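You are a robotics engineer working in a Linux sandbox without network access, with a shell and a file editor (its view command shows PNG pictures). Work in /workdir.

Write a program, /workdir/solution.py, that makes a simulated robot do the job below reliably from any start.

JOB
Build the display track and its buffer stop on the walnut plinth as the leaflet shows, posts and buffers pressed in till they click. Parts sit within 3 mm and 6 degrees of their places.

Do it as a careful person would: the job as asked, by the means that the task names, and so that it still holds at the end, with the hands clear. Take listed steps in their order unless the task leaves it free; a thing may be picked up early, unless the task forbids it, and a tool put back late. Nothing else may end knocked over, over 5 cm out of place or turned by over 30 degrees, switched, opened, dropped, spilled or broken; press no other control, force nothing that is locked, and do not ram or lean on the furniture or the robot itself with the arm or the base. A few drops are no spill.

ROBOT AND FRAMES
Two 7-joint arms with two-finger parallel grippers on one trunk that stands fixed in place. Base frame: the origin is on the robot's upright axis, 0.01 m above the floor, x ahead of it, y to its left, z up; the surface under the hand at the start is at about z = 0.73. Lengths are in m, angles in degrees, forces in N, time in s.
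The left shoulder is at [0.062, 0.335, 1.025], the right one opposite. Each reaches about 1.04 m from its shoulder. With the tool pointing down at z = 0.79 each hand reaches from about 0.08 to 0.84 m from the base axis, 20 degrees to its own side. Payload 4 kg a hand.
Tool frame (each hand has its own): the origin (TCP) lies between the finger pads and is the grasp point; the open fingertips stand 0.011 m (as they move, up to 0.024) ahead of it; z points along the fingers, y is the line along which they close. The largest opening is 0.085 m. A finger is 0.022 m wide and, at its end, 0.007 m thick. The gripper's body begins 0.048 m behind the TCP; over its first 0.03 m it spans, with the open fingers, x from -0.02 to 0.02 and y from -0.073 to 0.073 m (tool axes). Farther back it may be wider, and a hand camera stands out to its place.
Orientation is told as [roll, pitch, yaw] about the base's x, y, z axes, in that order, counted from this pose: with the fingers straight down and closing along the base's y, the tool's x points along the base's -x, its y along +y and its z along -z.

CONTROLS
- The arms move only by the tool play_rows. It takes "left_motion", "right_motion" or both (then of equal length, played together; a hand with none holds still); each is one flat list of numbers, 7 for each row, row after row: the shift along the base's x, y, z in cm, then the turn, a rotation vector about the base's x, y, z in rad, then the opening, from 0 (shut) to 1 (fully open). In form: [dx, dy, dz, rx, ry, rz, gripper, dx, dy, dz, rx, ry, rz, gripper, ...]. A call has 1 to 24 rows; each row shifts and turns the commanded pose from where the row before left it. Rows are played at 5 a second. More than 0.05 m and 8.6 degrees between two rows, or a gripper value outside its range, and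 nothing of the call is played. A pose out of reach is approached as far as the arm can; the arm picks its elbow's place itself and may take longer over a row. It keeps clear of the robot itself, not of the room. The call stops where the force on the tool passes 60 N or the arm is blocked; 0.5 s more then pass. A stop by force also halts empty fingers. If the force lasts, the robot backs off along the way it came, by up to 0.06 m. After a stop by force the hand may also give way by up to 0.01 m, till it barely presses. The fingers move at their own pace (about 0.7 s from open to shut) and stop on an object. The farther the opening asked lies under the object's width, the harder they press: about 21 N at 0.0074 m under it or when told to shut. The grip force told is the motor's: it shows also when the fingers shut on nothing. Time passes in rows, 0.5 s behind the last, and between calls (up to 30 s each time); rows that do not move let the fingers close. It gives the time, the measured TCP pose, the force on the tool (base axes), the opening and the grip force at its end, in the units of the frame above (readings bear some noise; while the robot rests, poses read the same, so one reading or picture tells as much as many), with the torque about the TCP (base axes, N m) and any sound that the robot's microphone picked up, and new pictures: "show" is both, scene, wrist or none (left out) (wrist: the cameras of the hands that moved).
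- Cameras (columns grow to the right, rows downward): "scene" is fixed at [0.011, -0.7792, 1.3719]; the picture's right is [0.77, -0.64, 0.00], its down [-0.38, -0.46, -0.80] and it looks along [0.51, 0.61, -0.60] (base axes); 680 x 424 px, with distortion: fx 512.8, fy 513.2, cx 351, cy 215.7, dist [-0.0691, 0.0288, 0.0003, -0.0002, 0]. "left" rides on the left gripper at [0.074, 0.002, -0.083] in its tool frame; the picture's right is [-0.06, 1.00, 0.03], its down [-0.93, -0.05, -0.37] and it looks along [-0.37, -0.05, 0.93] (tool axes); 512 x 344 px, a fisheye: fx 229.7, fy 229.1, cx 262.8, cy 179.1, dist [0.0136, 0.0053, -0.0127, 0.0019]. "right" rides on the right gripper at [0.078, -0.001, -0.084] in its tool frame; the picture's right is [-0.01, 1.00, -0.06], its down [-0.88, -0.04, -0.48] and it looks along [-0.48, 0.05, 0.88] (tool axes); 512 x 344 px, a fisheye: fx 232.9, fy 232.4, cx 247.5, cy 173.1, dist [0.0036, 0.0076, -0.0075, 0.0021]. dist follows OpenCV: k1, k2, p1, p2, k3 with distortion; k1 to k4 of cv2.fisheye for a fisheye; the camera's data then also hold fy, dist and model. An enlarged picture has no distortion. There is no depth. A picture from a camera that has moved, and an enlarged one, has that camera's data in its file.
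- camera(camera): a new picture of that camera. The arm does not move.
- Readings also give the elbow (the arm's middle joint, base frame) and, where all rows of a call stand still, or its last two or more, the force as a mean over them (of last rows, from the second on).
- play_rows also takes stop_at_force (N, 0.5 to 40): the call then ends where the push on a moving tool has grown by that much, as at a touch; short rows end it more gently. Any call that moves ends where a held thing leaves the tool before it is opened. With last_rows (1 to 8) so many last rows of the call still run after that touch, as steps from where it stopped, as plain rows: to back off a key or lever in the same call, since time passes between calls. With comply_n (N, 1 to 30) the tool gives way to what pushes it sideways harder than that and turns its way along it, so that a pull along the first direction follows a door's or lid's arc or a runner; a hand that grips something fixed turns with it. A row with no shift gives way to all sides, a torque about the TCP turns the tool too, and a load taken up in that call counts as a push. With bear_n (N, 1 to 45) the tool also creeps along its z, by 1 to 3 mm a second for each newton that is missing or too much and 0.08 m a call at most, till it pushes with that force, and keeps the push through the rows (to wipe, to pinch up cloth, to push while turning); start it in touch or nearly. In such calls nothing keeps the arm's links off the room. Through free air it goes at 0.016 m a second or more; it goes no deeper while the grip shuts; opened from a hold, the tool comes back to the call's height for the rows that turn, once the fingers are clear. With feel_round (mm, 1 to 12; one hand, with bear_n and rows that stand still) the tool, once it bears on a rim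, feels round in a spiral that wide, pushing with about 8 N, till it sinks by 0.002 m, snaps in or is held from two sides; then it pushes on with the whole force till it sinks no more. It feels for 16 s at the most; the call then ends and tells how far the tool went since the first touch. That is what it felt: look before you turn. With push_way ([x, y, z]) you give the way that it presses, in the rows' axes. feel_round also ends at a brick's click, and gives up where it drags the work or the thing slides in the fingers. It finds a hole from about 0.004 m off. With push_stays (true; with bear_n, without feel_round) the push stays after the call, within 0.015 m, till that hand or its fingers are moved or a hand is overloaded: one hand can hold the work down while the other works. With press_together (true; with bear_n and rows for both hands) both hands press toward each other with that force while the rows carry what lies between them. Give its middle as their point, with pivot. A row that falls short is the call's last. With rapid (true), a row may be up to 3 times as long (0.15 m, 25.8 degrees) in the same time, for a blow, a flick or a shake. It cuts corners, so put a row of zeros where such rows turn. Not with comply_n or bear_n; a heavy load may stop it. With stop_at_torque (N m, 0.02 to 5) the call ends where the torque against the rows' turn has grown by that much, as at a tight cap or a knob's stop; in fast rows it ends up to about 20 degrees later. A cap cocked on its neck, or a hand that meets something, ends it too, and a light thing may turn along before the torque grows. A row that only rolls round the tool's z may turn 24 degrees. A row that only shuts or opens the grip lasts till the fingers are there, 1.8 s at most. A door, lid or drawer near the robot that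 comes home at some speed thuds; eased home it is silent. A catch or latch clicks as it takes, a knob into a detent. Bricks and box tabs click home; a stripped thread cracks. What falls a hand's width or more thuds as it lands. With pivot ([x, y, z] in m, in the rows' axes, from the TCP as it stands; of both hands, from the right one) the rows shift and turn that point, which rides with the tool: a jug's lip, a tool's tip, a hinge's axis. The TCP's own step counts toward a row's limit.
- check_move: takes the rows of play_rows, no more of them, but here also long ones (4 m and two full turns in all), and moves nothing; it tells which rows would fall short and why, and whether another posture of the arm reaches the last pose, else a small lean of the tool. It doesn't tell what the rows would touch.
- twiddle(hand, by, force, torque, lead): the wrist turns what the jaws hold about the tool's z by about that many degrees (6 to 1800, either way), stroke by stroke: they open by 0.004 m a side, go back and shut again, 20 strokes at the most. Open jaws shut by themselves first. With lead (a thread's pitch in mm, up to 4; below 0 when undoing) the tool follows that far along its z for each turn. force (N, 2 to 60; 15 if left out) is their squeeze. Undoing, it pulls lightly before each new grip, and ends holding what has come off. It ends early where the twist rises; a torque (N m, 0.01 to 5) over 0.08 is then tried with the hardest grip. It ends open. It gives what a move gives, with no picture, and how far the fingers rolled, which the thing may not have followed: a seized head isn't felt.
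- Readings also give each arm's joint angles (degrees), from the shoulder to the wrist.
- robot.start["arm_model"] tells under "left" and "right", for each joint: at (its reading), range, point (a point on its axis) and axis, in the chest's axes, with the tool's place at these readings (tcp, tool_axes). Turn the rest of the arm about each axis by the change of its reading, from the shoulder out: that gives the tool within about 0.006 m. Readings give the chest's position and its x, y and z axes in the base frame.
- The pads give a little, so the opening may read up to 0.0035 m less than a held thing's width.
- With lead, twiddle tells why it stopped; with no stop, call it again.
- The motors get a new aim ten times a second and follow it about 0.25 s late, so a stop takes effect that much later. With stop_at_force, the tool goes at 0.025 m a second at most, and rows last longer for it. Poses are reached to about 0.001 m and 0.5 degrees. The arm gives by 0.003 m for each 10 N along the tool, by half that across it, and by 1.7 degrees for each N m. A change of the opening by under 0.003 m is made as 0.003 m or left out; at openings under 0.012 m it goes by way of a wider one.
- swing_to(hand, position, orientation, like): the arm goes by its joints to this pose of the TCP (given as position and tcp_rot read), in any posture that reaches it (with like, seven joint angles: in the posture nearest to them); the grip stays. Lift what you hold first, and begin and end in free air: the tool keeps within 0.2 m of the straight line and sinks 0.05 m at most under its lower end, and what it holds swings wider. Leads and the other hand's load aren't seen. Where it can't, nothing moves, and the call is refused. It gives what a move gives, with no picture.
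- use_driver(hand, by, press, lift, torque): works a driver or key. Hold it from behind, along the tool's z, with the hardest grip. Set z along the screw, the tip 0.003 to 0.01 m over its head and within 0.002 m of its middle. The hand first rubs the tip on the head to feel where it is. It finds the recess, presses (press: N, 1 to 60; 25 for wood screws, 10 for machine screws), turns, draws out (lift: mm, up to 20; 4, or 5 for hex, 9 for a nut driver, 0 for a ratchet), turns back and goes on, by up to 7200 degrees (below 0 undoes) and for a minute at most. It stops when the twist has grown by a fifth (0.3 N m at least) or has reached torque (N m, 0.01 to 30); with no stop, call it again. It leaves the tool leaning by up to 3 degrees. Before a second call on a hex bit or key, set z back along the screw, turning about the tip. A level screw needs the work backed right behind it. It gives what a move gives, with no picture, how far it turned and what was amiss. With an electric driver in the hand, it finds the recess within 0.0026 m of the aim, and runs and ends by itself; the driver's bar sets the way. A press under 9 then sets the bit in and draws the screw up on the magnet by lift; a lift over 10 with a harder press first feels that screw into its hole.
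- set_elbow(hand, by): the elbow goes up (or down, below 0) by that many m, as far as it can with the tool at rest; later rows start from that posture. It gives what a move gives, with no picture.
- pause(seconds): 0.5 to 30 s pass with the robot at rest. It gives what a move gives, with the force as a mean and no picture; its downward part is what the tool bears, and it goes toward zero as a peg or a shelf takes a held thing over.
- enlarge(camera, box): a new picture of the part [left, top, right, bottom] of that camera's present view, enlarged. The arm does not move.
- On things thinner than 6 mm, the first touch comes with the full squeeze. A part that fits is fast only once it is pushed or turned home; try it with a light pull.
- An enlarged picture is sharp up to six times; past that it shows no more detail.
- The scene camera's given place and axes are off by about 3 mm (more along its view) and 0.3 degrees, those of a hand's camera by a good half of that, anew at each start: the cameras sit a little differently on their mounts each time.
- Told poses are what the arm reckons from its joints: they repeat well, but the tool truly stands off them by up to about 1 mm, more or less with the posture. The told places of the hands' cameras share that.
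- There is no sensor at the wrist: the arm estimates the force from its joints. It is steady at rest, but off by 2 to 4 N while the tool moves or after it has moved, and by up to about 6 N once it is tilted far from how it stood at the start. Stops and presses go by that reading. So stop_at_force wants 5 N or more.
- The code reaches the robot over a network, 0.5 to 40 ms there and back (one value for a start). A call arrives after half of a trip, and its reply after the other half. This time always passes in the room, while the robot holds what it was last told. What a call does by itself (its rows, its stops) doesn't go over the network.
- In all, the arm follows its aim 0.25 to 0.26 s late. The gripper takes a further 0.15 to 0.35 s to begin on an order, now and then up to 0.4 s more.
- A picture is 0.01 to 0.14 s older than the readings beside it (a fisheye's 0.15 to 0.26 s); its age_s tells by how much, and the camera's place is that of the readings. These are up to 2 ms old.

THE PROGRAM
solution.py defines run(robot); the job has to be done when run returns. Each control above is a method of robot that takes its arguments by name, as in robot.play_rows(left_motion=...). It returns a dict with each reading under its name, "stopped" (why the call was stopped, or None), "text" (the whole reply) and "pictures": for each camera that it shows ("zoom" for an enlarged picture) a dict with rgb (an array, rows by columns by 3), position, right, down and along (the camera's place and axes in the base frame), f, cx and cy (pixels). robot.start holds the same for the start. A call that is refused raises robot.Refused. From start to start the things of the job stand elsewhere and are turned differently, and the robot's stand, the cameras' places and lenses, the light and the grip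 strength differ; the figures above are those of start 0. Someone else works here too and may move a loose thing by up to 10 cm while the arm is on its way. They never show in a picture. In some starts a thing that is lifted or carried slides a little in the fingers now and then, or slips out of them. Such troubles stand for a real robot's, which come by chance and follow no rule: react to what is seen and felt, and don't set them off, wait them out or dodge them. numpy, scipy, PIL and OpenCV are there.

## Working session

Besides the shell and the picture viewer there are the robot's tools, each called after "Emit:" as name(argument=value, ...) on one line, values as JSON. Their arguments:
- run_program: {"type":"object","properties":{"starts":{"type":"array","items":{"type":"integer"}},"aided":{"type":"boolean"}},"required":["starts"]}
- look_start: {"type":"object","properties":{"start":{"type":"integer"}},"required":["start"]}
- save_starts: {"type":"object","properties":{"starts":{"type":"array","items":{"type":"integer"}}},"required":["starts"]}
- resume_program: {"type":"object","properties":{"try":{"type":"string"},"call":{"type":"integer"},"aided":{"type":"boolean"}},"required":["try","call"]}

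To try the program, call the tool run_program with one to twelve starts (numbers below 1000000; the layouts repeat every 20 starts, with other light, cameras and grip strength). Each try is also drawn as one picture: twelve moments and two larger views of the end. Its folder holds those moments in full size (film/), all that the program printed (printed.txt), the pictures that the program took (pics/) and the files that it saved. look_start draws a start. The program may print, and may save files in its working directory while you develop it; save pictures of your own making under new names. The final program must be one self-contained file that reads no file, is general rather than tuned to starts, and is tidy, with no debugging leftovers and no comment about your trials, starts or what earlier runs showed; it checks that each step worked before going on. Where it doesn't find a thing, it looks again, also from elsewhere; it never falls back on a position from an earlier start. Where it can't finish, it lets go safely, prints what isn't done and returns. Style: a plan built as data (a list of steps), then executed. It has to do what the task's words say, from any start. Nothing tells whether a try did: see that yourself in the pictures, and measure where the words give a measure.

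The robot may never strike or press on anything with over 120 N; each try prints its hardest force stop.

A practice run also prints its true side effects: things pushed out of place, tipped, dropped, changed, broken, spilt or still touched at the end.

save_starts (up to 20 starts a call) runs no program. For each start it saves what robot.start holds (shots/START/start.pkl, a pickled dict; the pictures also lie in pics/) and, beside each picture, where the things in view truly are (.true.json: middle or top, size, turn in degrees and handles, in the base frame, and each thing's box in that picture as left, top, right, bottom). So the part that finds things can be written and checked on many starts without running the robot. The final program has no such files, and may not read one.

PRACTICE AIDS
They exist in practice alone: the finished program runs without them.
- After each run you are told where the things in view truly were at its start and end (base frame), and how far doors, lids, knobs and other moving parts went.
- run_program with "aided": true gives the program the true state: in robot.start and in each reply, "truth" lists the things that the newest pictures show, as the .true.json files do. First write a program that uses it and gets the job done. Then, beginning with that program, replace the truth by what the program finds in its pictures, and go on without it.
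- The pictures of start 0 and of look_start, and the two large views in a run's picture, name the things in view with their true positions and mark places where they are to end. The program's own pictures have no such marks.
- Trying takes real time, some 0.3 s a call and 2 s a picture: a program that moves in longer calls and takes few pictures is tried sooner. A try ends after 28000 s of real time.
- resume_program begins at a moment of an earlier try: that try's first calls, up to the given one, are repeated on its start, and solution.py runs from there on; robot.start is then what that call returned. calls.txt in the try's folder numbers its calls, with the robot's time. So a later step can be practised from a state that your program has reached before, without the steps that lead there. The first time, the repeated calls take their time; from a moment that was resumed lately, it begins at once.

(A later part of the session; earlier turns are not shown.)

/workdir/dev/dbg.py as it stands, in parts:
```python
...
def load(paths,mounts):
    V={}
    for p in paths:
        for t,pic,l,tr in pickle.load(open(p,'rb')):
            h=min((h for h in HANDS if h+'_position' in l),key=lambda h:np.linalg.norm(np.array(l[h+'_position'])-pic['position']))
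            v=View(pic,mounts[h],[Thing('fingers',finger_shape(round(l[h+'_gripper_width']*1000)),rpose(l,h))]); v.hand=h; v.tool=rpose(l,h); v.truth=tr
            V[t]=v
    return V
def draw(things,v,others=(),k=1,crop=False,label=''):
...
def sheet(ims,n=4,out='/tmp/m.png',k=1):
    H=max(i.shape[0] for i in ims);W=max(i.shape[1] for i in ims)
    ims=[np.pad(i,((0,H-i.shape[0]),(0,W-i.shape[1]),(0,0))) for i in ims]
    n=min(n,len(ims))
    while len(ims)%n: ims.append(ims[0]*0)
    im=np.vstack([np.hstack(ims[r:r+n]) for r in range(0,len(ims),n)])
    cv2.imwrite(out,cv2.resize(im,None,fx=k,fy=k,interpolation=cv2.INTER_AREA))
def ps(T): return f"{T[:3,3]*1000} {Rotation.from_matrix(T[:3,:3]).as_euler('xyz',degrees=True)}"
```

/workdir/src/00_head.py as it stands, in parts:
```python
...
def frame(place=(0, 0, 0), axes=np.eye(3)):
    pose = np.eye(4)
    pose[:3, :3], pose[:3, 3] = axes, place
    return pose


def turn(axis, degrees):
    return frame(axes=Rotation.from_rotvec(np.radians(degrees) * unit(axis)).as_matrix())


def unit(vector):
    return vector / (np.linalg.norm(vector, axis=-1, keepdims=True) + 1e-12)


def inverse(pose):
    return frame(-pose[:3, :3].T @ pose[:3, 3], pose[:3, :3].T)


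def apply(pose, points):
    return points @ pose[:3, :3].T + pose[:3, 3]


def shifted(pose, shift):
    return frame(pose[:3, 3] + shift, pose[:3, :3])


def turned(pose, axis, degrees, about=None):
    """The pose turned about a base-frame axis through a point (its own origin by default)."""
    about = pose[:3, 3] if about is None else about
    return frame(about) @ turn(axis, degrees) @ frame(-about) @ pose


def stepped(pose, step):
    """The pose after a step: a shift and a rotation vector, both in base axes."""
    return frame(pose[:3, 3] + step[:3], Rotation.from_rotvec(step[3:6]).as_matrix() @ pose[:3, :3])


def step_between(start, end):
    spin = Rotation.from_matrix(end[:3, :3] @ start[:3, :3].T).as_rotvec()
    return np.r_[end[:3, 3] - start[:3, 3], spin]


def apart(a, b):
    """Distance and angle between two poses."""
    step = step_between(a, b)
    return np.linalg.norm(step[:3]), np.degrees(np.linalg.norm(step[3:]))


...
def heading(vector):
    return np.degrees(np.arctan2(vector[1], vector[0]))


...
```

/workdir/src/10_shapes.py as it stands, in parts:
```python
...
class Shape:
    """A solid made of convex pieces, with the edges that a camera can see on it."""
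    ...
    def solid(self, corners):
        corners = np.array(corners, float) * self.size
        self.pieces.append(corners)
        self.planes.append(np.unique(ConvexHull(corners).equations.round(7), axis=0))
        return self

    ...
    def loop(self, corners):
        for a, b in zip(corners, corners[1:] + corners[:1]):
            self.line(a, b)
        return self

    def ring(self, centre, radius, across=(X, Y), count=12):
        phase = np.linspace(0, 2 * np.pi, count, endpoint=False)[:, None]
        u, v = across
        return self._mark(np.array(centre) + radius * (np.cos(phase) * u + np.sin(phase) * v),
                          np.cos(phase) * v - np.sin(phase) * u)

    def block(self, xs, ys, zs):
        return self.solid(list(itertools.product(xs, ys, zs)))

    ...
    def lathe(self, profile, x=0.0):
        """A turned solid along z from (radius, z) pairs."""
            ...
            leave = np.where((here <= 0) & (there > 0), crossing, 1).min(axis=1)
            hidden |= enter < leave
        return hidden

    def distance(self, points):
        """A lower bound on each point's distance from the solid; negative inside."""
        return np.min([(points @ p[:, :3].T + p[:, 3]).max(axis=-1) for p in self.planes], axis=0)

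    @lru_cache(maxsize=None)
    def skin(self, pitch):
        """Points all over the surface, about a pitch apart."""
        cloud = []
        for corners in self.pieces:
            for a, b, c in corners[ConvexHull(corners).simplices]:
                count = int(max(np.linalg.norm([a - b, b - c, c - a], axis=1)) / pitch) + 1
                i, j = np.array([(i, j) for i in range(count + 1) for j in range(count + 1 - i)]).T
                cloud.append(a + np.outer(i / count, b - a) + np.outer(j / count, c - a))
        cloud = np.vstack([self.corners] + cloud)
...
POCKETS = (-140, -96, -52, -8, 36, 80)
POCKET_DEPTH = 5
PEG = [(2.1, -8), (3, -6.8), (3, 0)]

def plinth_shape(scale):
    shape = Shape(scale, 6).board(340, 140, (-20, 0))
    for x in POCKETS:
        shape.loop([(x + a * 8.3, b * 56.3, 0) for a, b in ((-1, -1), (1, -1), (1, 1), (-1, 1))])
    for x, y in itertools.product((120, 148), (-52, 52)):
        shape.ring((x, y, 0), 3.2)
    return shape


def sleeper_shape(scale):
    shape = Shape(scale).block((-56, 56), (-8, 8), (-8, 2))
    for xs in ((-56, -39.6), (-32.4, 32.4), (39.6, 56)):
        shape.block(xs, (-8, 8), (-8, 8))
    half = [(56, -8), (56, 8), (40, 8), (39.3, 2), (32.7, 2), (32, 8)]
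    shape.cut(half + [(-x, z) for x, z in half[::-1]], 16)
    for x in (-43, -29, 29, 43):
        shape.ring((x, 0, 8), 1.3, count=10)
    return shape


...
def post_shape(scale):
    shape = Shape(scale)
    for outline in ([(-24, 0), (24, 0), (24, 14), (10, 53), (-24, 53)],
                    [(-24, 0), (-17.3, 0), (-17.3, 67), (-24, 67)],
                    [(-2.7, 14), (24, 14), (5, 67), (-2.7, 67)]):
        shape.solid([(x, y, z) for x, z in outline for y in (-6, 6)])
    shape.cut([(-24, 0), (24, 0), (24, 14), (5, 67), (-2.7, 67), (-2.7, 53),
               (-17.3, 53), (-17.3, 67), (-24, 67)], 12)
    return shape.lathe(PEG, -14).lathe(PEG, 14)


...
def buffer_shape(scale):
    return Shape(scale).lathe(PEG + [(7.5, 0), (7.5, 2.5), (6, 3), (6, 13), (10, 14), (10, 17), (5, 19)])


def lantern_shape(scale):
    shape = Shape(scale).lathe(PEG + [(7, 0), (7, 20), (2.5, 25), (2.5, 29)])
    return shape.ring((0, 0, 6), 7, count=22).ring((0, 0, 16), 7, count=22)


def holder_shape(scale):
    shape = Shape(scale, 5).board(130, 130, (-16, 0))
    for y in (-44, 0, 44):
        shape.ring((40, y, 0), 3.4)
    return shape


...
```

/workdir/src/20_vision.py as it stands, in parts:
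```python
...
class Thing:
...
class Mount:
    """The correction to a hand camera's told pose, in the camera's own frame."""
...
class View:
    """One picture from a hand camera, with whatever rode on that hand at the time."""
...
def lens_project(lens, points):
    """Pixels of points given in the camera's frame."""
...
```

```bash
cd /workdir
python3 - <<'E'
import re
s=open('src/10_shapes.py').read()
s=s.replace("PEG = [(2.1, -8), (3, -6.8), (3, 0)]","PEG = [(2, -9), (3, -7.8), (3, 0)]").replace("POCKET_DEPTH = 5","POCKET_DEPTH = 4")
s=s.replace("(x + a * 8.3, b * 56.3, 0)","(x + a * 8.4, b * 56.4, 0)").replace("shape.ring((x, y, 0), 3.2)","shape.ring((x, y, 0), 3.15)")
s=s.replace("((-56, -39.6), (-32.4, 32.4), (39.6, 56))","((-56, -40.2), (-31.8, 31.8), (40.2, 56))").replace("(40, 8), (39.3, 2), (32.7, 2), (32, 8)]","(40.2, 8), (39.3, 2), (32.7, 2), (31.8, 8)]").replace("shape.ring((x, 0, 8), 1.3, count=10)","shape.ring((x, 0, 8.1), 1.2, count=10)")
s=s.replace("(24, 14)","(24, 11)").replace(", 53)",", 52)").replace(", 67)",", 66)").replace("(10, 52)","(9.8, 52)").replace("(-2.7, 14)","(-2.7, 11)")
s=s.replace("[(7.5, 0), (7.5, 2.5), (6, 3), (6, 13), (10, 14), (10, 17), (5, 19)]","[(7.5, 0), (7.5, 2), (6, 3), (6, 12), (10, 13), (10, 16), (7, 17.5)]")
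s=s.replace("[(7, 0), (7, 20), (2.5, 25), (2.5, 29)]","[(7, 0), (7, 19), (2.5, 24), (2.5, 28)]").replace("(0, 0, 16), 7","(0, 0, 15), 7")
s=s.replace("for y in (-44, 0, 44):\n        shape.ring((40, y, 0), 3.4)","for y in (-50, 0, 50):\n        shape.ring((42, y, 0), 3.4)")
s=s.replace('''@lru_cache(maxsize=None)
def finger_shape''','''def leaflet_shape(scale):
    """The leaning board and its stand; the origin is the middle of its foot, x points behind it."""
    shape = Shape(scale, 4).loop([(0, -200, 3), (0, 200, 3), (134, 200, 253), (134, -200, 253)])
    return shape.solid([(x, y, z) for x, z in ((0, 0), (0, 3), (134, 253), (184, 0)) for y in (-200, 200)])


def wrist_shape(camera):
    """The gripper's body, the wrist and both cameras on it, with room to spare."""
    shape = Shape().lathe([(50, -365), (50, -190), (43, -150), (43, -95)])
    shape.solid([(x, y * side, z) for x in (-23, 23) for y, z in ((25, -46), (46, -80), (46, -96)) for side in (-1, 1)])
    shape.block((-60, -28), (-23, 23), (-126, -77)).block((30, 85), (-50, 50), (-175, -128))
    x, y, z = camera / MM
    return shape.block((35, x + 28), (y - 21, y + 21), (z - 45, z + 9))


@lru_cache(maxsize=None)
def finger_shape''')
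open('src/10_shapes.py','w').write(s)
E
cat > src/30_arm.py <<'E'
# --------------------------------------------------------------------------
# Arms
# --------------------------------------------------------------------------

FULL_OPENING = 85 * MM
ELBOWS = (-45, -65, -25, -5)
JOINT_SLACK = np.array([5, 5, 5, 9, 5, 4, 7])


class Linkage:
    """An arm's kinematics, for postures with the elbow up and somewhat outward."""

    def __init__(self, model, chest):
        axes, points = unit(np.array(model["axis"])), np.array(model["point"]) + chest
        self.limits = np.array(model["range"])
        self._set_joints(axes, points)
        links = self.links(-np.array(model["at"]))
        self._set_joints(np.einsum("jab,jb->ja", links[:, :3, :3], axes),
                         np.array([apply(link, point) for link, point in zip(links, points)]))
        self.tool = links[6] @ frame(np.array(model["tcp"]) + chest, np.array(model["tool_axes"]).T)
        self.shoulder = self.points[1]
        self.span = np.linalg.norm(self.points[5] - self.shoulder)

    def _set_joints(self, axes, points):
        self.axes, self.points = axes, points
        self.twists = np.zeros((7, 4, 4))
        self.twists[:, :3, :3] = np.cross(np.eye(3), axes[:, None])
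        self.twists[:, :3, 3] = np.cross(points, axes)

    def links(self, joints):
        """How far each link has moved from the straight arm."""
        radians = np.radians(joints)[..., None, None]
        links = np.eye(4) + np.sin(radians) * self.twists + (1 - np.cos(radians)) * (self.twists @ self.twists)
        for j in range(1, 7):
            links[..., j, :, :] = links[..., j - 1, :, :] @ links[..., j, :, :]
        return links

    def wrist(self, pose):
        return apply(pose @ inverse(self.tool), self.points[5])

    def stretch(self, pose):
        return np.linalg.norm(self.wrist(pose) - self.shoulder) / self.span

    def postures(self, pose):
        """The joint angles, well inside their ranges, that give the pose: none or a few sets."""
        if self.stretch(pose) > 0.995:
            return np.zeros((0, 7))
        wrist, free = self.wrist(pose), [0, 1, 3]
        swing = heading(wrist - self.shoulder) * np.sign(self.axes[0, 2])
        joints = np.array([[swing + 0.4 * elbow, 45, elbow, 80, 0, 0, 0] for elbow in ELBOWS], float)
        for _ in range(12):
            links = self.links(joints)
            points = np.einsum("kjab,jb->kja", links[..., :3, :3], self.points) + links[..., :3, 3]
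            miss = wrist - points[:, 5]
            if np.abs(miss).max() < 0.5 * MM:
                break
            axes = np.einsum("kjab,jb->kja", links[..., :3, :3], self.axes)
            rates = np.cross(axes, points[:, 5:6] - points)[:, free]
            change = np.linalg.solve(rates @ rates.transpose(0, 2, 1) + 1e-5 * np.eye(3), rates @ miss[..., None])
            joints[:, free] += np.clip(np.degrees(change[..., 0]), -25, 25)
        basis = np.array([np.cross(self.axes[5], self.axes[4]), self.axes[5], self.axes[4]])
        rest = basis @ links[:, 3, :3, :3].transpose(0, 2, 1) @ pose[:3, :3] @ self.tool[:3, :3].T @ basis.T
        joints[:, 4:] = Rotation.from_matrix(rest).as_euler("ZYZ", degrees=True)
        joints[:, 6] *= np.sign(self.axes[4] @ self.axes[6])
        inside = (joints > self.limits[:, 0] + JOINT_SLACK) & (joints < self.limits[:, 1] - JOINT_SLACK)
        return joints[inside.all(axis=1) & (np.linalg.norm(miss, axis=1) < 2 * MM)]


class Arm:
    """One arm with its gripper and camera."""

    def __init__(self, robot, hand):
        self.robot, self.hand = robot, hand
        self.side = 1 if hand == "left" else -1
        self.linkage = Linkage(robot.start["arm_model"][hand], np.array(robot.start["chest position"]))
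        self.reading = robot.start
        self.aim = self.pose
        self.jaws = min(self.width, FULL_OPENING)
        self.mount = Mount()
        self.lens = robot.start["pictures"][hand]
        self.camera = inverse(self.pose) @ View(self.lens, self.mount, []).told
        self.wrist_shape = wrist_shape(self.camera[:3, 3])
        self.load = None
        self.steady = True
        self.clicks = 0

    @property
    def pose(self):
        tilt = Rotation.from_euler("xyz", self.reading[self.hand + "_tcp_rot"], degrees=True)
        return frame(self.reading[self.hand + "_position"], tilt.as_matrix()) @ FINGERS_DOWN

    @property
    def width(self):
        return self.reading[self.hand + "_gripper_width"]

    @property
    def force(self):
        return np.array(self.reading[self.hand + "_contact_force"])

    @property
    def joints(self):
        return np.array(self.reading[self.hand + "_joint angles"])

    def fingers(self, pose, opening):
        return Thing("fingers", finger_shape(max(0, round(opening / MM))), pose)

    def body(self, pose, opening):
        return [self.fingers(pose, opening), Thing("wrist", self.wrist_shape, pose)]

    def carried(self, pose):
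        """The load, which is kept in the tool frame, as it stands with the tool at that pose."""
        return [self.load.at(pose @ self.load.pose)] if self.load else []

    def _rows(self, steps):
        return {self.hand + "_motion": [float(value) for step in steps
                                        for value in (*step[:3] * 100, *step[3:], self.jaws / FULL_OPENING)]}

    def play(self, steps, **options):
        """Plays the steps; tells whether they all ran."""
        for first in range(0, len(steps), 24):
            batch = steps[first:first + 24]
            self.reading = self.robot.play_rows(**self._rows(batch), **options)
            self.clicks += "click" in self.reading["text"]
            self.steady = not np.any(batch[-2:]) and not options
            for step in batch:
                self.aim = stepped(self.aim, step)
            if self.reading["stopped"] or "bear_n" in options:
                self.aim, self.steady = self.pose, False
            if self.reading["stopped"]:
                return False
        return True

    def steps_through(self, poses, stride, twist=8.0):
        steps = []
        for start, end in zip([self.aim, *poses], poses):
            length, degrees = apart(start, end)
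            count = int(max(length / stride, degrees / twist)) + 1
            steps += [step_between(start, end) / count] * count
        return steps

    def move(self, *poses, stride=35 * MM, rest=2, **options):
        return self.play(self.steps_through(poses, stride) + [np.zeros(6)] * rest, **options)

    def can_follow(self, poses):
        steps = [step_between(a, b) for a, b in zip([self.aim, *poses], poses)]
        return "fall short" not in self.robot.check_move(**self._rows(steps))["text"]

    def set_jaws(self, opening):
        rows = 4 + int(abs(opening - self.width) / (25 * MM))
        self.jaws = float(np.clip(opening, 0, FULL_OPENING))
        self.play([np.zeros(6)] * rows)

    def swing(self, pose, joints):
        """Goes to the pose by the joints, in a posture like the given one; tells whether it could."""
        tilt = Rotation.from_matrix((pose @ FINGERS_DOWN)[:3, :3]).as_euler("xyz", degrees=True)
        try:
            self.reading = self.robot.swing_to(hand=self.hand, position=pose[:3, 3].tolist(),
                                               orientation=tilt.tolist(), like=joints.tolist())
        except self.robot.Refused:
            return False
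        self.aim, self.steady = self.pose if self.reading["stopped"] else pose, False
        return True

    def look(self, points=None):
        """A picture from this hand once it is at rest: the whole view, or enlarged round the points."""
        if not self.steady:
            self.play([np.zeros(6)] * 2)
        if points is None:
            picture = self.robot.camera(camera=self.hand)["pictures"][self.hand]
        else:
            camera = self.pose @ self.camera @ self.mount.offset
            pixels = lens_project(self.lens, apply(inverse(camera), points))
            size = np.array(self.lens["rgb"].shape[1::-1])
            low, high = pixels.min(axis=0), pixels.max(axis=0)
            pad = np.maximum(8, (np.array([88, 40]) - (high - low)) / 2)
            rim = np.array([0.13 * size[0], 0])
            box = np.r_[np.clip(low - pad, rim, size - rim - 40), np.clip(high + pad, rim + 40, size - rim)]
            picture = self.robot.enlarge(camera=self.hand, box=[int(edge) for edge in box])["pictures"]["zoom"]
        return View(picture, self.mount, [self.fingers(self.pose, self.width)])


E
cat > dev/e3.py <<'E'
import pickle,time
def run(robot):
    A={h:Arm(robot,h) for h in HANDS}; log=[]
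    def shot(a,tag,pts=None):
        v=a.look(pts); log.append((tag,v.picture,{k:x for k,x in a.reading.items() if k.startswith(a.hand)},None))
    T=robot.start['truth']; log.append(('start',robot.start['pictures']['left'],{k:x for k,x in robot.start.items() if k.startswith('left')},T))
    pl=[t for t in T if 'plinth' in t['name']][0]; P=frame(pl['centre'])@turn(Z,(pl['yaw']%180)-90); P[2,3]=pl['foot_top_z'][0]
    for h,a in A.items():
        g=frame([.38,a.side*.3,1.06])@FINGERS_DOWN; q=a.linkage.postures(g)[0]; t=a.reading['time_s']; q0=a.joints
        ok=a.swing(g,q); print(h,ok,a.reading['time_s'],q0,q.round(),a.joints,apart(a.pose,g)); shot(a,h+'_first')
    for h,a in A.items():
        home=a.aim
        for i,(x,y,z,yaw) in enumerate([(-.1,.33,.28,0),(.1,.35,.26,-20),(-.08,.07,.2,0)]):
            g=P@frame([x,y*a.side,z])@turn(Z,-yaw*a.side)@FINGERS_DOWN
            while not len(a.linkage.postures(g)): g=shifted(g,[-.01,0,0])
            ok=a.can_follow([g]); a.move(g); print(h,i,ok,g[:3,3].round(2),a.joints,a.linkage.postures(g)[0].round()); shot(a,f'{h}_s{i}')
        pts=apply(P,np.array([[x,y,.02] for x in(-.08,.08) for y in (-.05*a.side,.18*a.side)]))
        shot(a,h+'_c0',pts)
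        for i,(x,y,z,yaw) in enumerate([(0,.09,.1,0),(-.02,.07,.12,100),(-.04,.07,.14,170)]):
            g=P@frame([x,y*a.side,z])@turn(Z,yaw*a.side)@FINGERS_DOWN
            while not len(a.linkage.postures(g)): g=shifted(g,[-.01,0,0])
            a.move(g); shot(a,f'{h}_c{i+1}',pts)
        a.move(shifted(turned(g,Z,-80*a.side),[-.05,0,.1]),shifted(home,[-.08,P[1,3]+a.side*.12,0]))
    pickle.dump(log,open('log.pkl','wb')); print('.'*2000)
E
cat src/*.py dev/e3.py > solution.py
```

```text
(no output)
```

Emit:
run_program(starts=[3,25,11], aided=true)

```text
start 3: the program ran to its end; ended at 65 s after 41 calls; force stops 0; side effects: none; picture: runs/006_start3/film.png
truly, at the start (base frame, m): walnut track plinth middle [0.582, 0.114, 0.744], turned -83.0 degrees; oak sleeper middle [0.532, 0.519, 0.742], turned 2.0 degrees; oak sleeper middle [0.621, 0.555, 0.742], turned -174.0 degrees; oak sleeper middle [0.662, 0.502, 0.742], turned 9.0 degrees; oak sleeper middle [0.75, 0.331, 0.742], turned -86.0 degrees; oak sleeper middle [0.527, 0.382, 0.742], turned -50.0 degrees; oak sleeper middle [0.417, 0.497, 0.742], turned -9.0 degrees; black rail middle [0.419, 0.079, 0.749], turned -85.0 degrees; black rail middle [0.457, 0.082, 0.749], turned -85.0 degrees; red stop beam middle [0.454, -0.252, 0.741], turned -46.0 degrees; brass stop lantern middle [0.705, -0.296, 0.752], turned -145.0 degrees; buffer stop post middle [0.631, -0.16, 0.779], turned 76.0 degrees; buffer stop post middle [0.686, -0.173, 0.779], turned 76.0 degrees; black buffer middle [0.549, -0.26, 0.742], turned 152.0 degrees; black buffer middle [0.512, -0.135, 0.742], turned 88.0 degrees; buffer parts holder middle [0.652, -0.194, 0.742], turned -104.0 degrees
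truly, at the end (base frame, m): walnut track plinth middle [0.582, 0.114, 0.744], turned -83.0 degrees; oak sleeper middle [0.532, 0.519, 0.742], turned 2.0 degrees; oak sleeper middle [0.621, 0.555, 0.742], turned -174.0 degrees; oak sleeper middle [0.662, 0.502, 0.742], turned 9.0 degrees; oak sleeper middle [0.75, 0.331, 0.742], turned -86.0 degrees; oak sleeper middle [0.527, 0.382, 0.742], turned -50.0 degrees; oak sleeper middle [0.417, 0.497, 0.742], turned -9.0 degrees; black rail middle [0.419, 0.079, 0.749], turned -85.0 degrees; black rail middle [0.457, 0.082, 0.749], turned -85.0 degrees; red stop beam middle [0.454, -0.252, 0.741], turned -46.0 degrees; brass stop lantern middle [0.705, -0.296, 0.752], turned -145.0 degrees; buffer stop post middle [0.631, -0.16, 0.779], turned 76.0 degrees; buffer stop post middle [0.686, -0.173, 0.779], turned 76.0 degrees; black buffer middle [0.549, -0.26, 0.742], turned 152.0 degrees; black buffer middle [0.512, -0.135, 0.742], turned 88.0 degrees; black pin cap middle [0.483, 0.619, 0.741], turned -108.0 degrees
 88.  152.1] [-31.  49. -45.  52.  32.  89. 150.]
left 2 True [0.49 0.17 0.93] [ -9.4  34.6 -46.4  92.1  27.   65.1 129.2] [ -9.  34. -45.  92.  26.  65. 130.]
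right 0 True [ 0.52 -0.23  1.01] [-18.4  33.7 -53.9  80.4  27.3  79.5 151.2] [-14.  31. -45.  80.  22.  78. 156.]
right 1 True [ 0.72 -0.22  0.99] [  4.8  62.7 -38.9  16.   35.2 104.2 152.1] [  5.  64. -45.  15.  41. 105. 151.]
right 2 True [0.51 0.03 0.93] [ 18.6  49.6 -46.4  64.4  34.2  78.9 126.6] [ 19.  49. -45.  65.  33.  78. 127.]
................................................................................................................................................................................................................................................................................................................................................................................................................................................................................................................................................................................................................................................................................................................................................................................................................................................................................................................................................................................................................................................................................................................................................................................................................................................................................................................................................................................................................................................................................................................................................................................................................................................................................................................................................................................................................................................................................................................................................................................................................................................................................

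start 25: the program ran to its end; ended at 79 s after 41 calls; force stops 0; side effects: none; picture: runs/006_start25/film.png
truly, at the start (base frame, m): walnut track plinth middle [0.544, 0.127, 0.748], turned -76.0 degrees; oak sleeper middle [0.405, 0.362, 0.746], turned 25.0 degrees; oak sleeper middle [0.347, 0.36, 0.746], turned 37.0 degrees; oak sleeper middle [0.52, 0.533, 0.746], turned -125.0 degrees; oak sleeper middle [0.355, 0.537, 0.746], turned -65.0 degrees; oak sleeper middle [0.573, 0.456, 0.746], turned -45.0 degrees; oak sleeper middle [0.471, -0.16, 0.746], turned 77.0 degrees; black rail middle [0.629, 0.145, 0.747], turned 104.0 degrees; black rail middle [0.426, 0.126, 0.753], turned -86.0 degrees; red stop beam middle [0.382, 0.481, 0.745], turned -155.0 degrees; brass stop lantern middle [0.714, -0.076, 0.756], turned 102.0 degrees; buffer stop post middle [0.584, -0.14, 0.781], turned 104.0 degrees; buffer stop post middle [0.636, -0.127, 0.781], turned 105.0 degrees; black buffer middle [0.499, -0.058, 0.746], turned 6.0 degrees; black buffer middle [0.697, -0.131, 0.746], turned -50.0 degrees; display track leaflet middle [0.734, 0.187, 0.869], turned -78.0 degrees
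truly, at the end (base frame, m): walnut track plinth middle [0.544, 0.127, 0.748], turned -76.0 degrees; oak sleeper middle [0.405, 0.362, 0.746], turned 25.0 degrees; oak sleeper middle [0.347, 0.36, 0.746], turned 37.0 degrees; oak sleeper middle [0.52, 0.533, 0.746], turned -125.0 degrees; oak sleeper middle [0.355, 0.537, 0.746], turned -65.0 degrees; oak sleeper middle [0.573, 0.456, 0.746], turned -45.0 degrees; oak sleeper middle [0.471, -0.16, 0.746], turned 77.0 degrees; black rail middle [0.629, 0.145, 0.747], turned 104.0 degrees; black rail middle [0.426, 0.126, 0.753], turned -86.0 degrees; red stop beam middle [0.382, 0.481, 0.745], turned -155.0 degrees; brass stop lantern middle [0.714, -0.076, 0.756], turned 102.0 degrees; buffer stop post middle [0.584, -0.14, 0.781], turned 104.0 degrees; buffer stop post middle [0.636, -0.127, 0.781], turned 105.0 degrees; black buffer middle [0.499, -0.058, 0.746], turned 6.0 degrees; black buffer middle [0.697, -0.131, 0.746], turned -50.0 degrees; black pin cap middle [0.315, 0.614, 0.746], turned -137.0 degrees
 84.1 138.6] [-42.  38. -45.  72.  26.  80. 144.]
left 2 True [0.45 0.18 0.94] [-18.1  35.1 -62.1  99.7  34.   66.2 111.9] [ -9.  28. -45. 100.  22.  61. 123.]
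right 0 True [ 0.53 -0.22  1.02] [-17.8  34.9 -55.8  78.6  28.6  81.2 156.8] [-13.  31. -45.  79.  22.  79. 162.]
right 1 True [ 0.72 -0.19  1.  ] [  7.9  62.8 -40.3  15.   36.9 105.4 156.1] [  7.  63. -45.  15.  41. 106. 155.]
right 2 True [0.48 0.04 0.94] [ 18.6  47.6 -48.4  68.8  34.6  77.9 129.7] [ 20.  46. -45.  69.  32.  77. 131.]
................................................................................................................................................................................................................................................................................................................................................................................................................................................................................................................................................................................................................................................................................................................................................................................................................................................................................................................................................................................................................................................................................................................................................................................................................................................................................................................................................................................................................................................................................................................................................................................................................................................................................................................................................................................................................................................................................................................................................................................................................................................................................

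start 11: the program ran to its end; ended at 51 s after 41 calls; force stops 0; side effects: none; picture: runs/006_start11/film.png
truly, at the start (base frame, m): walnut track plinth middle [0.51, -0.052, 0.751], turned -100.0 degrees; oak sleeper middle [0.472, 0.272, 0.749], turned -97.0 degrees; oak sleeper middle [0.421, 0.357, 0.749], turned 147.0 degrees; oak sleeper middle [0.518, 0.39, 0.749], turned -146.0 degrees; oak sleeper middle [0.589, 0.175, 0.749], turned -134.0 degrees; oak sleeper middle [0.723, 0.185, 0.749], turned 85.0 degrees; oak sleeper middle [0.741, 0.351, 0.749], turned -105.0 degrees; black rail middle [0.313, -0.068, 0.75], turned 76.0 degrees; black rail middle [0.404, -0.016, 0.756], turned -101.0 degrees; red stop beam middle [0.318, -0.381, 0.748], turned 46.0 degrees; brass stop lantern middle [0.424, -0.44, 0.76], turned -155.0 degrees; buffer stop post middle [0.446, -0.294, 0.788], turned 86.0 degrees; buffer stop post middle [0.506, -0.299, 0.788], turned 86.0 degrees; black buffer middle [0.329, -0.226, 0.749], turned 115.0 degrees; black buffer middle [0.388, -0.258, 0.749], turned -36.0 degrees; buffer parts holder middle [0.474, -0.327, 0.749], turned -94.0 degrees
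truly, at the end (base frame, m): walnut track plinth middle [0.51, -0.052, 0.751], turned -100.0 degrees; oak sleeper middle [0.472, 0.272, 0.749], turned -97.0 degrees; oak sleeper middle [0.421, 0.357, 0.749], turned 147.0 degrees; oak sleeper middle [0.518, 0.39, 0.749], turned -146.0 degrees; oak sleeper middle [0.589, 0.175, 0.749], turned -134.0 degrees; oak sleeper middle [0.723, 0.185, 0.749], turned 85.0 degrees; oak sleeper middle [0.741, 0.351, 0.749], turned -105.0 degrees; black rail middle [0.313, -0.068, 0.75], turned 76.0 degrees; black rail middle [0.404, -0.016, 0.756], turned -101.0 degrees; red stop beam middle [0.318, -0.381, 0.748], turned 46.0 degrees; brass stop lantern middle [0.424, -0.44, 0.76], turned -155.0 degrees; buffer stop post middle [0.446, -0.294, 0.788], turned 86.0 degrees; buffer stop post middle [0.506, -0.299, 0.788], turned 86.0 degrees; black buffer middle [0.329, -0.226, 0.749], turned 115.0 degrees; black buffer middle [0.388, -0.258, 0.749], turned -36.0 degrees; buffer parts holder middle [0.474, -0.327, 0.749], turned -94.0 degrees
.  51. -45.  46.  33.  92. 149.]
left 2 True [0.44 0.03 0.94] [  9.   38.3 -49.6  86.5  30.4  69.4 126.8] [ 11.  37. -45.  86.  27.  68. 129.]
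right 0 True [ 0.31 -0.36  1.02] [-101.1   15.5 -108.3  114.9   15.7   70.8  157. ] [ -86.  -12.  -65.  115.  -12.   71. -165.]
right 1 True [ 0.55 -0.41  1.  ] [-40.4  38.6 -56.9  77.3  31.9  80.9 134.5] [-35.  34. -45.  78.  24.  77. 140.]
right 2 True [ 0.42 -0.11  0.94] [ -6.1  34.4 -59.1  98.6  32.2  66.1 107.4] [  1.  29. -45.  99.  23.  62. 117.]
................................................................................................................................................................................................................................................................................................................................................................................................................................................................................................................................................................................................................................................................................................................................................................................................................................................................................................................................................................................................................................................................................................................................................................................................................................................................................................................................................................................................................................................................................................................................................................................................................................................................................................................................................................................................................................................................................................................................................................................................................................................................................
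```

```bash
cd /workdir; for d in $(ls -d runs/* | tail -3); do echo $d; grep -v '^\.\.\.' $d/printed.txt | cut -c1-250; done
```

```text
runs/006_start11
left True 3.2 [  4.1  16.  -28.3  83.    7.5  82.9 147.6] [-53.   8. -65. 100.   7.  76. 167.] [-51.9   7.4 -63.  100.4   6.7  76.3 167.6] (np.float64(0.0005916079783099246), np.float64(0.19999999999999998))
right True 6.5 [-31.1  37.9 -72.7  90.8  36.8  78.7 134.4] [-53.   8. -65. 100.   7.  76. 167.] [-51.6   7.9 -63.7 100.1   7.5  76.7 166.3] (np.float64(0.0003605551275463592), np.float64(0.37402560856102235))
left 0 True [0.47 0.29 1.02] [-34.4  25.6 -58.8  91.8  22.5  75.3 162.3] [-37.  28. -65.  92.  26.  77. 159.]
left 1 True [0.67 0.28 1.  ] [ -9.3  50.5 -43.   46.1  31.7  92.  149.9] [-10.  51. -45.  46.  33.  92. 149.]
left 2 True [0.44 0.03 0.94] [  9.   38.3 -49.6  86.5  30.4  69.4 126.8] [ 11.  37. -45.  86.  27.  68. 129.]
right 0 True [ 0.31 -0.36  1.02] [-101.1   15.5 -108.3  114.9   15.7   70.8  157. ] [ -86.  -12.  -65.  115.  -12.   71. -165.]
right 1 True [ 0.55 -0.41  1.  ] [-40.4  38.6 -56.9  77.3  31.9  80.9 134.5] [-35.  34. -45.  78.  24.  77. 140.]
right 2 True [ 0.42 -0.11  0.94] [ -6.1  34.4 -59.1  98.6  32.2  66.1 107.4] [  1.  29. -45.  99.  23.  62. 117.]
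runs/006_start25
left True 16.7 [  33.6   30.    59.9   86.9  -26.2   78.3 -151.6] [-53.   8. -65. 100.   7.  76. 167.] [-50.1   7.4 -61.2 100.1   6.6  76.5 167.6] (np.float64(0.0007681145747868268), np.float64(0.14142134726243152))
right True 33.8 [   0.5   26.    43.1   75.8  -17.5   84.9 -138.8] [-53.   8. -65. 100.   7.  76. 167.] [-51.9   7.2 -62.8 100.5   6.5  76.2 167.6] (np.float64(0.0005196152422706701), np.float64(0.17315466812086272))
left 0 True [0.31 0.42 1.02] [-105.    21.5 -104.8  114.    21.5   72.9  158.7] [ -94.   -7.  -65.  114.   -7.   69. -162.]
left 1 True [0.56 0.49 1.  ] [-46.1  42.5 -57.5  71.3  34.8  84.1 138.6] [-42.  38. -45.  72.  26.  80. 144.]
left 2 True [0.45 0.18 0.94] [-18.1  35.1 -62.1  99.7  34.   66.2 111.9] [ -9.  28. -45. 100.  22.  61. 123.]
right 0 True [ 0.53 -0.22  1.02] [-17.8  34.9 -55.8  78.6  28.6  81.2 156.8] [-13.  31. -45.  79.  22.  79. 162.]
right 1 True [ 0.72 -0.19  1.  ] [  7.9  62.8 -40.3  15.   36.9 105.4 156.1] [  7.  63. -45.  15.  41. 106. 155.]
right 2 True [0.48 0.04 0.94] [ 18.6  47.6 -48.4  68.8  34.6  77.9 129.7] [ 20.  46. -45.  69.  32.  77. 131.]
runs/006_start3
left True 17.2 [  19.6   12.5   36.    93.7   -7.5   76.3 -162.4] [-53.   8. -65. 100.   7.  76. 167.] [-50.8   7.  -61.6 100.5   6.4  76.2 167.5] (np.float64(0.00022360679774995434), np.float64(0.33174133243608))
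right True 21.4 [  6.1  34.4 -33.1  73.3  18.4  77.4 141.5] [-53.   8. -65. 100.   7.  76. 167.] [-50.7   7.4 -61.9 100.3   6.7  76.4 167.5] (np.float64(0.0003741657386773826), np.float64(0.14142134726243152))
left 0 True [0.44 0.43 1.01] [-53.9  21.8 -54.   95.4  18.3  72.  169.1] [-59.  26. -65.  95.  25.  74. 163.]
left 1 True [0.64 0.47 0.99] [-29.   47.5 -39.2  52.2  27.9  88.  152.1] [-31.  49. -45.  52.  32.  89. 150.]
left 2 True [0.49 0.17 0.93] [ -9.4  34.6 -46.4  92.1  27.   65.1 129.2] [ -9.  34. -45.  92.  26.  65. 130.]
right 0 True [ 0.52 -0.23  1.01] [-18.4  33.7 -53.9  80.4  27.3  79.5 151.2] [-14.  31. -45.  80.  22.  78. 156.]
right 1 True [ 0.72 -0.22  0.99] [  4.8  62.7 -38.9  16.   35.2 104.2 152.1] [  5.  64. -45.  15.  41. 105. 151.]
right 2 True [0.51 0.03 0.93] [ 18.6  49.6 -46.4  64.4  34.2  78.9 126.6] [ 19.  49. -45.  65.  33.  78. 127.]
```

```bash
cd /workdir; sed -i "s/; print('.'\*2000)//; 1a print=lambda *a:None" dev/e3.py; cat src/*.py dev/e3.py > solution.py
```

```text
(no output)
```

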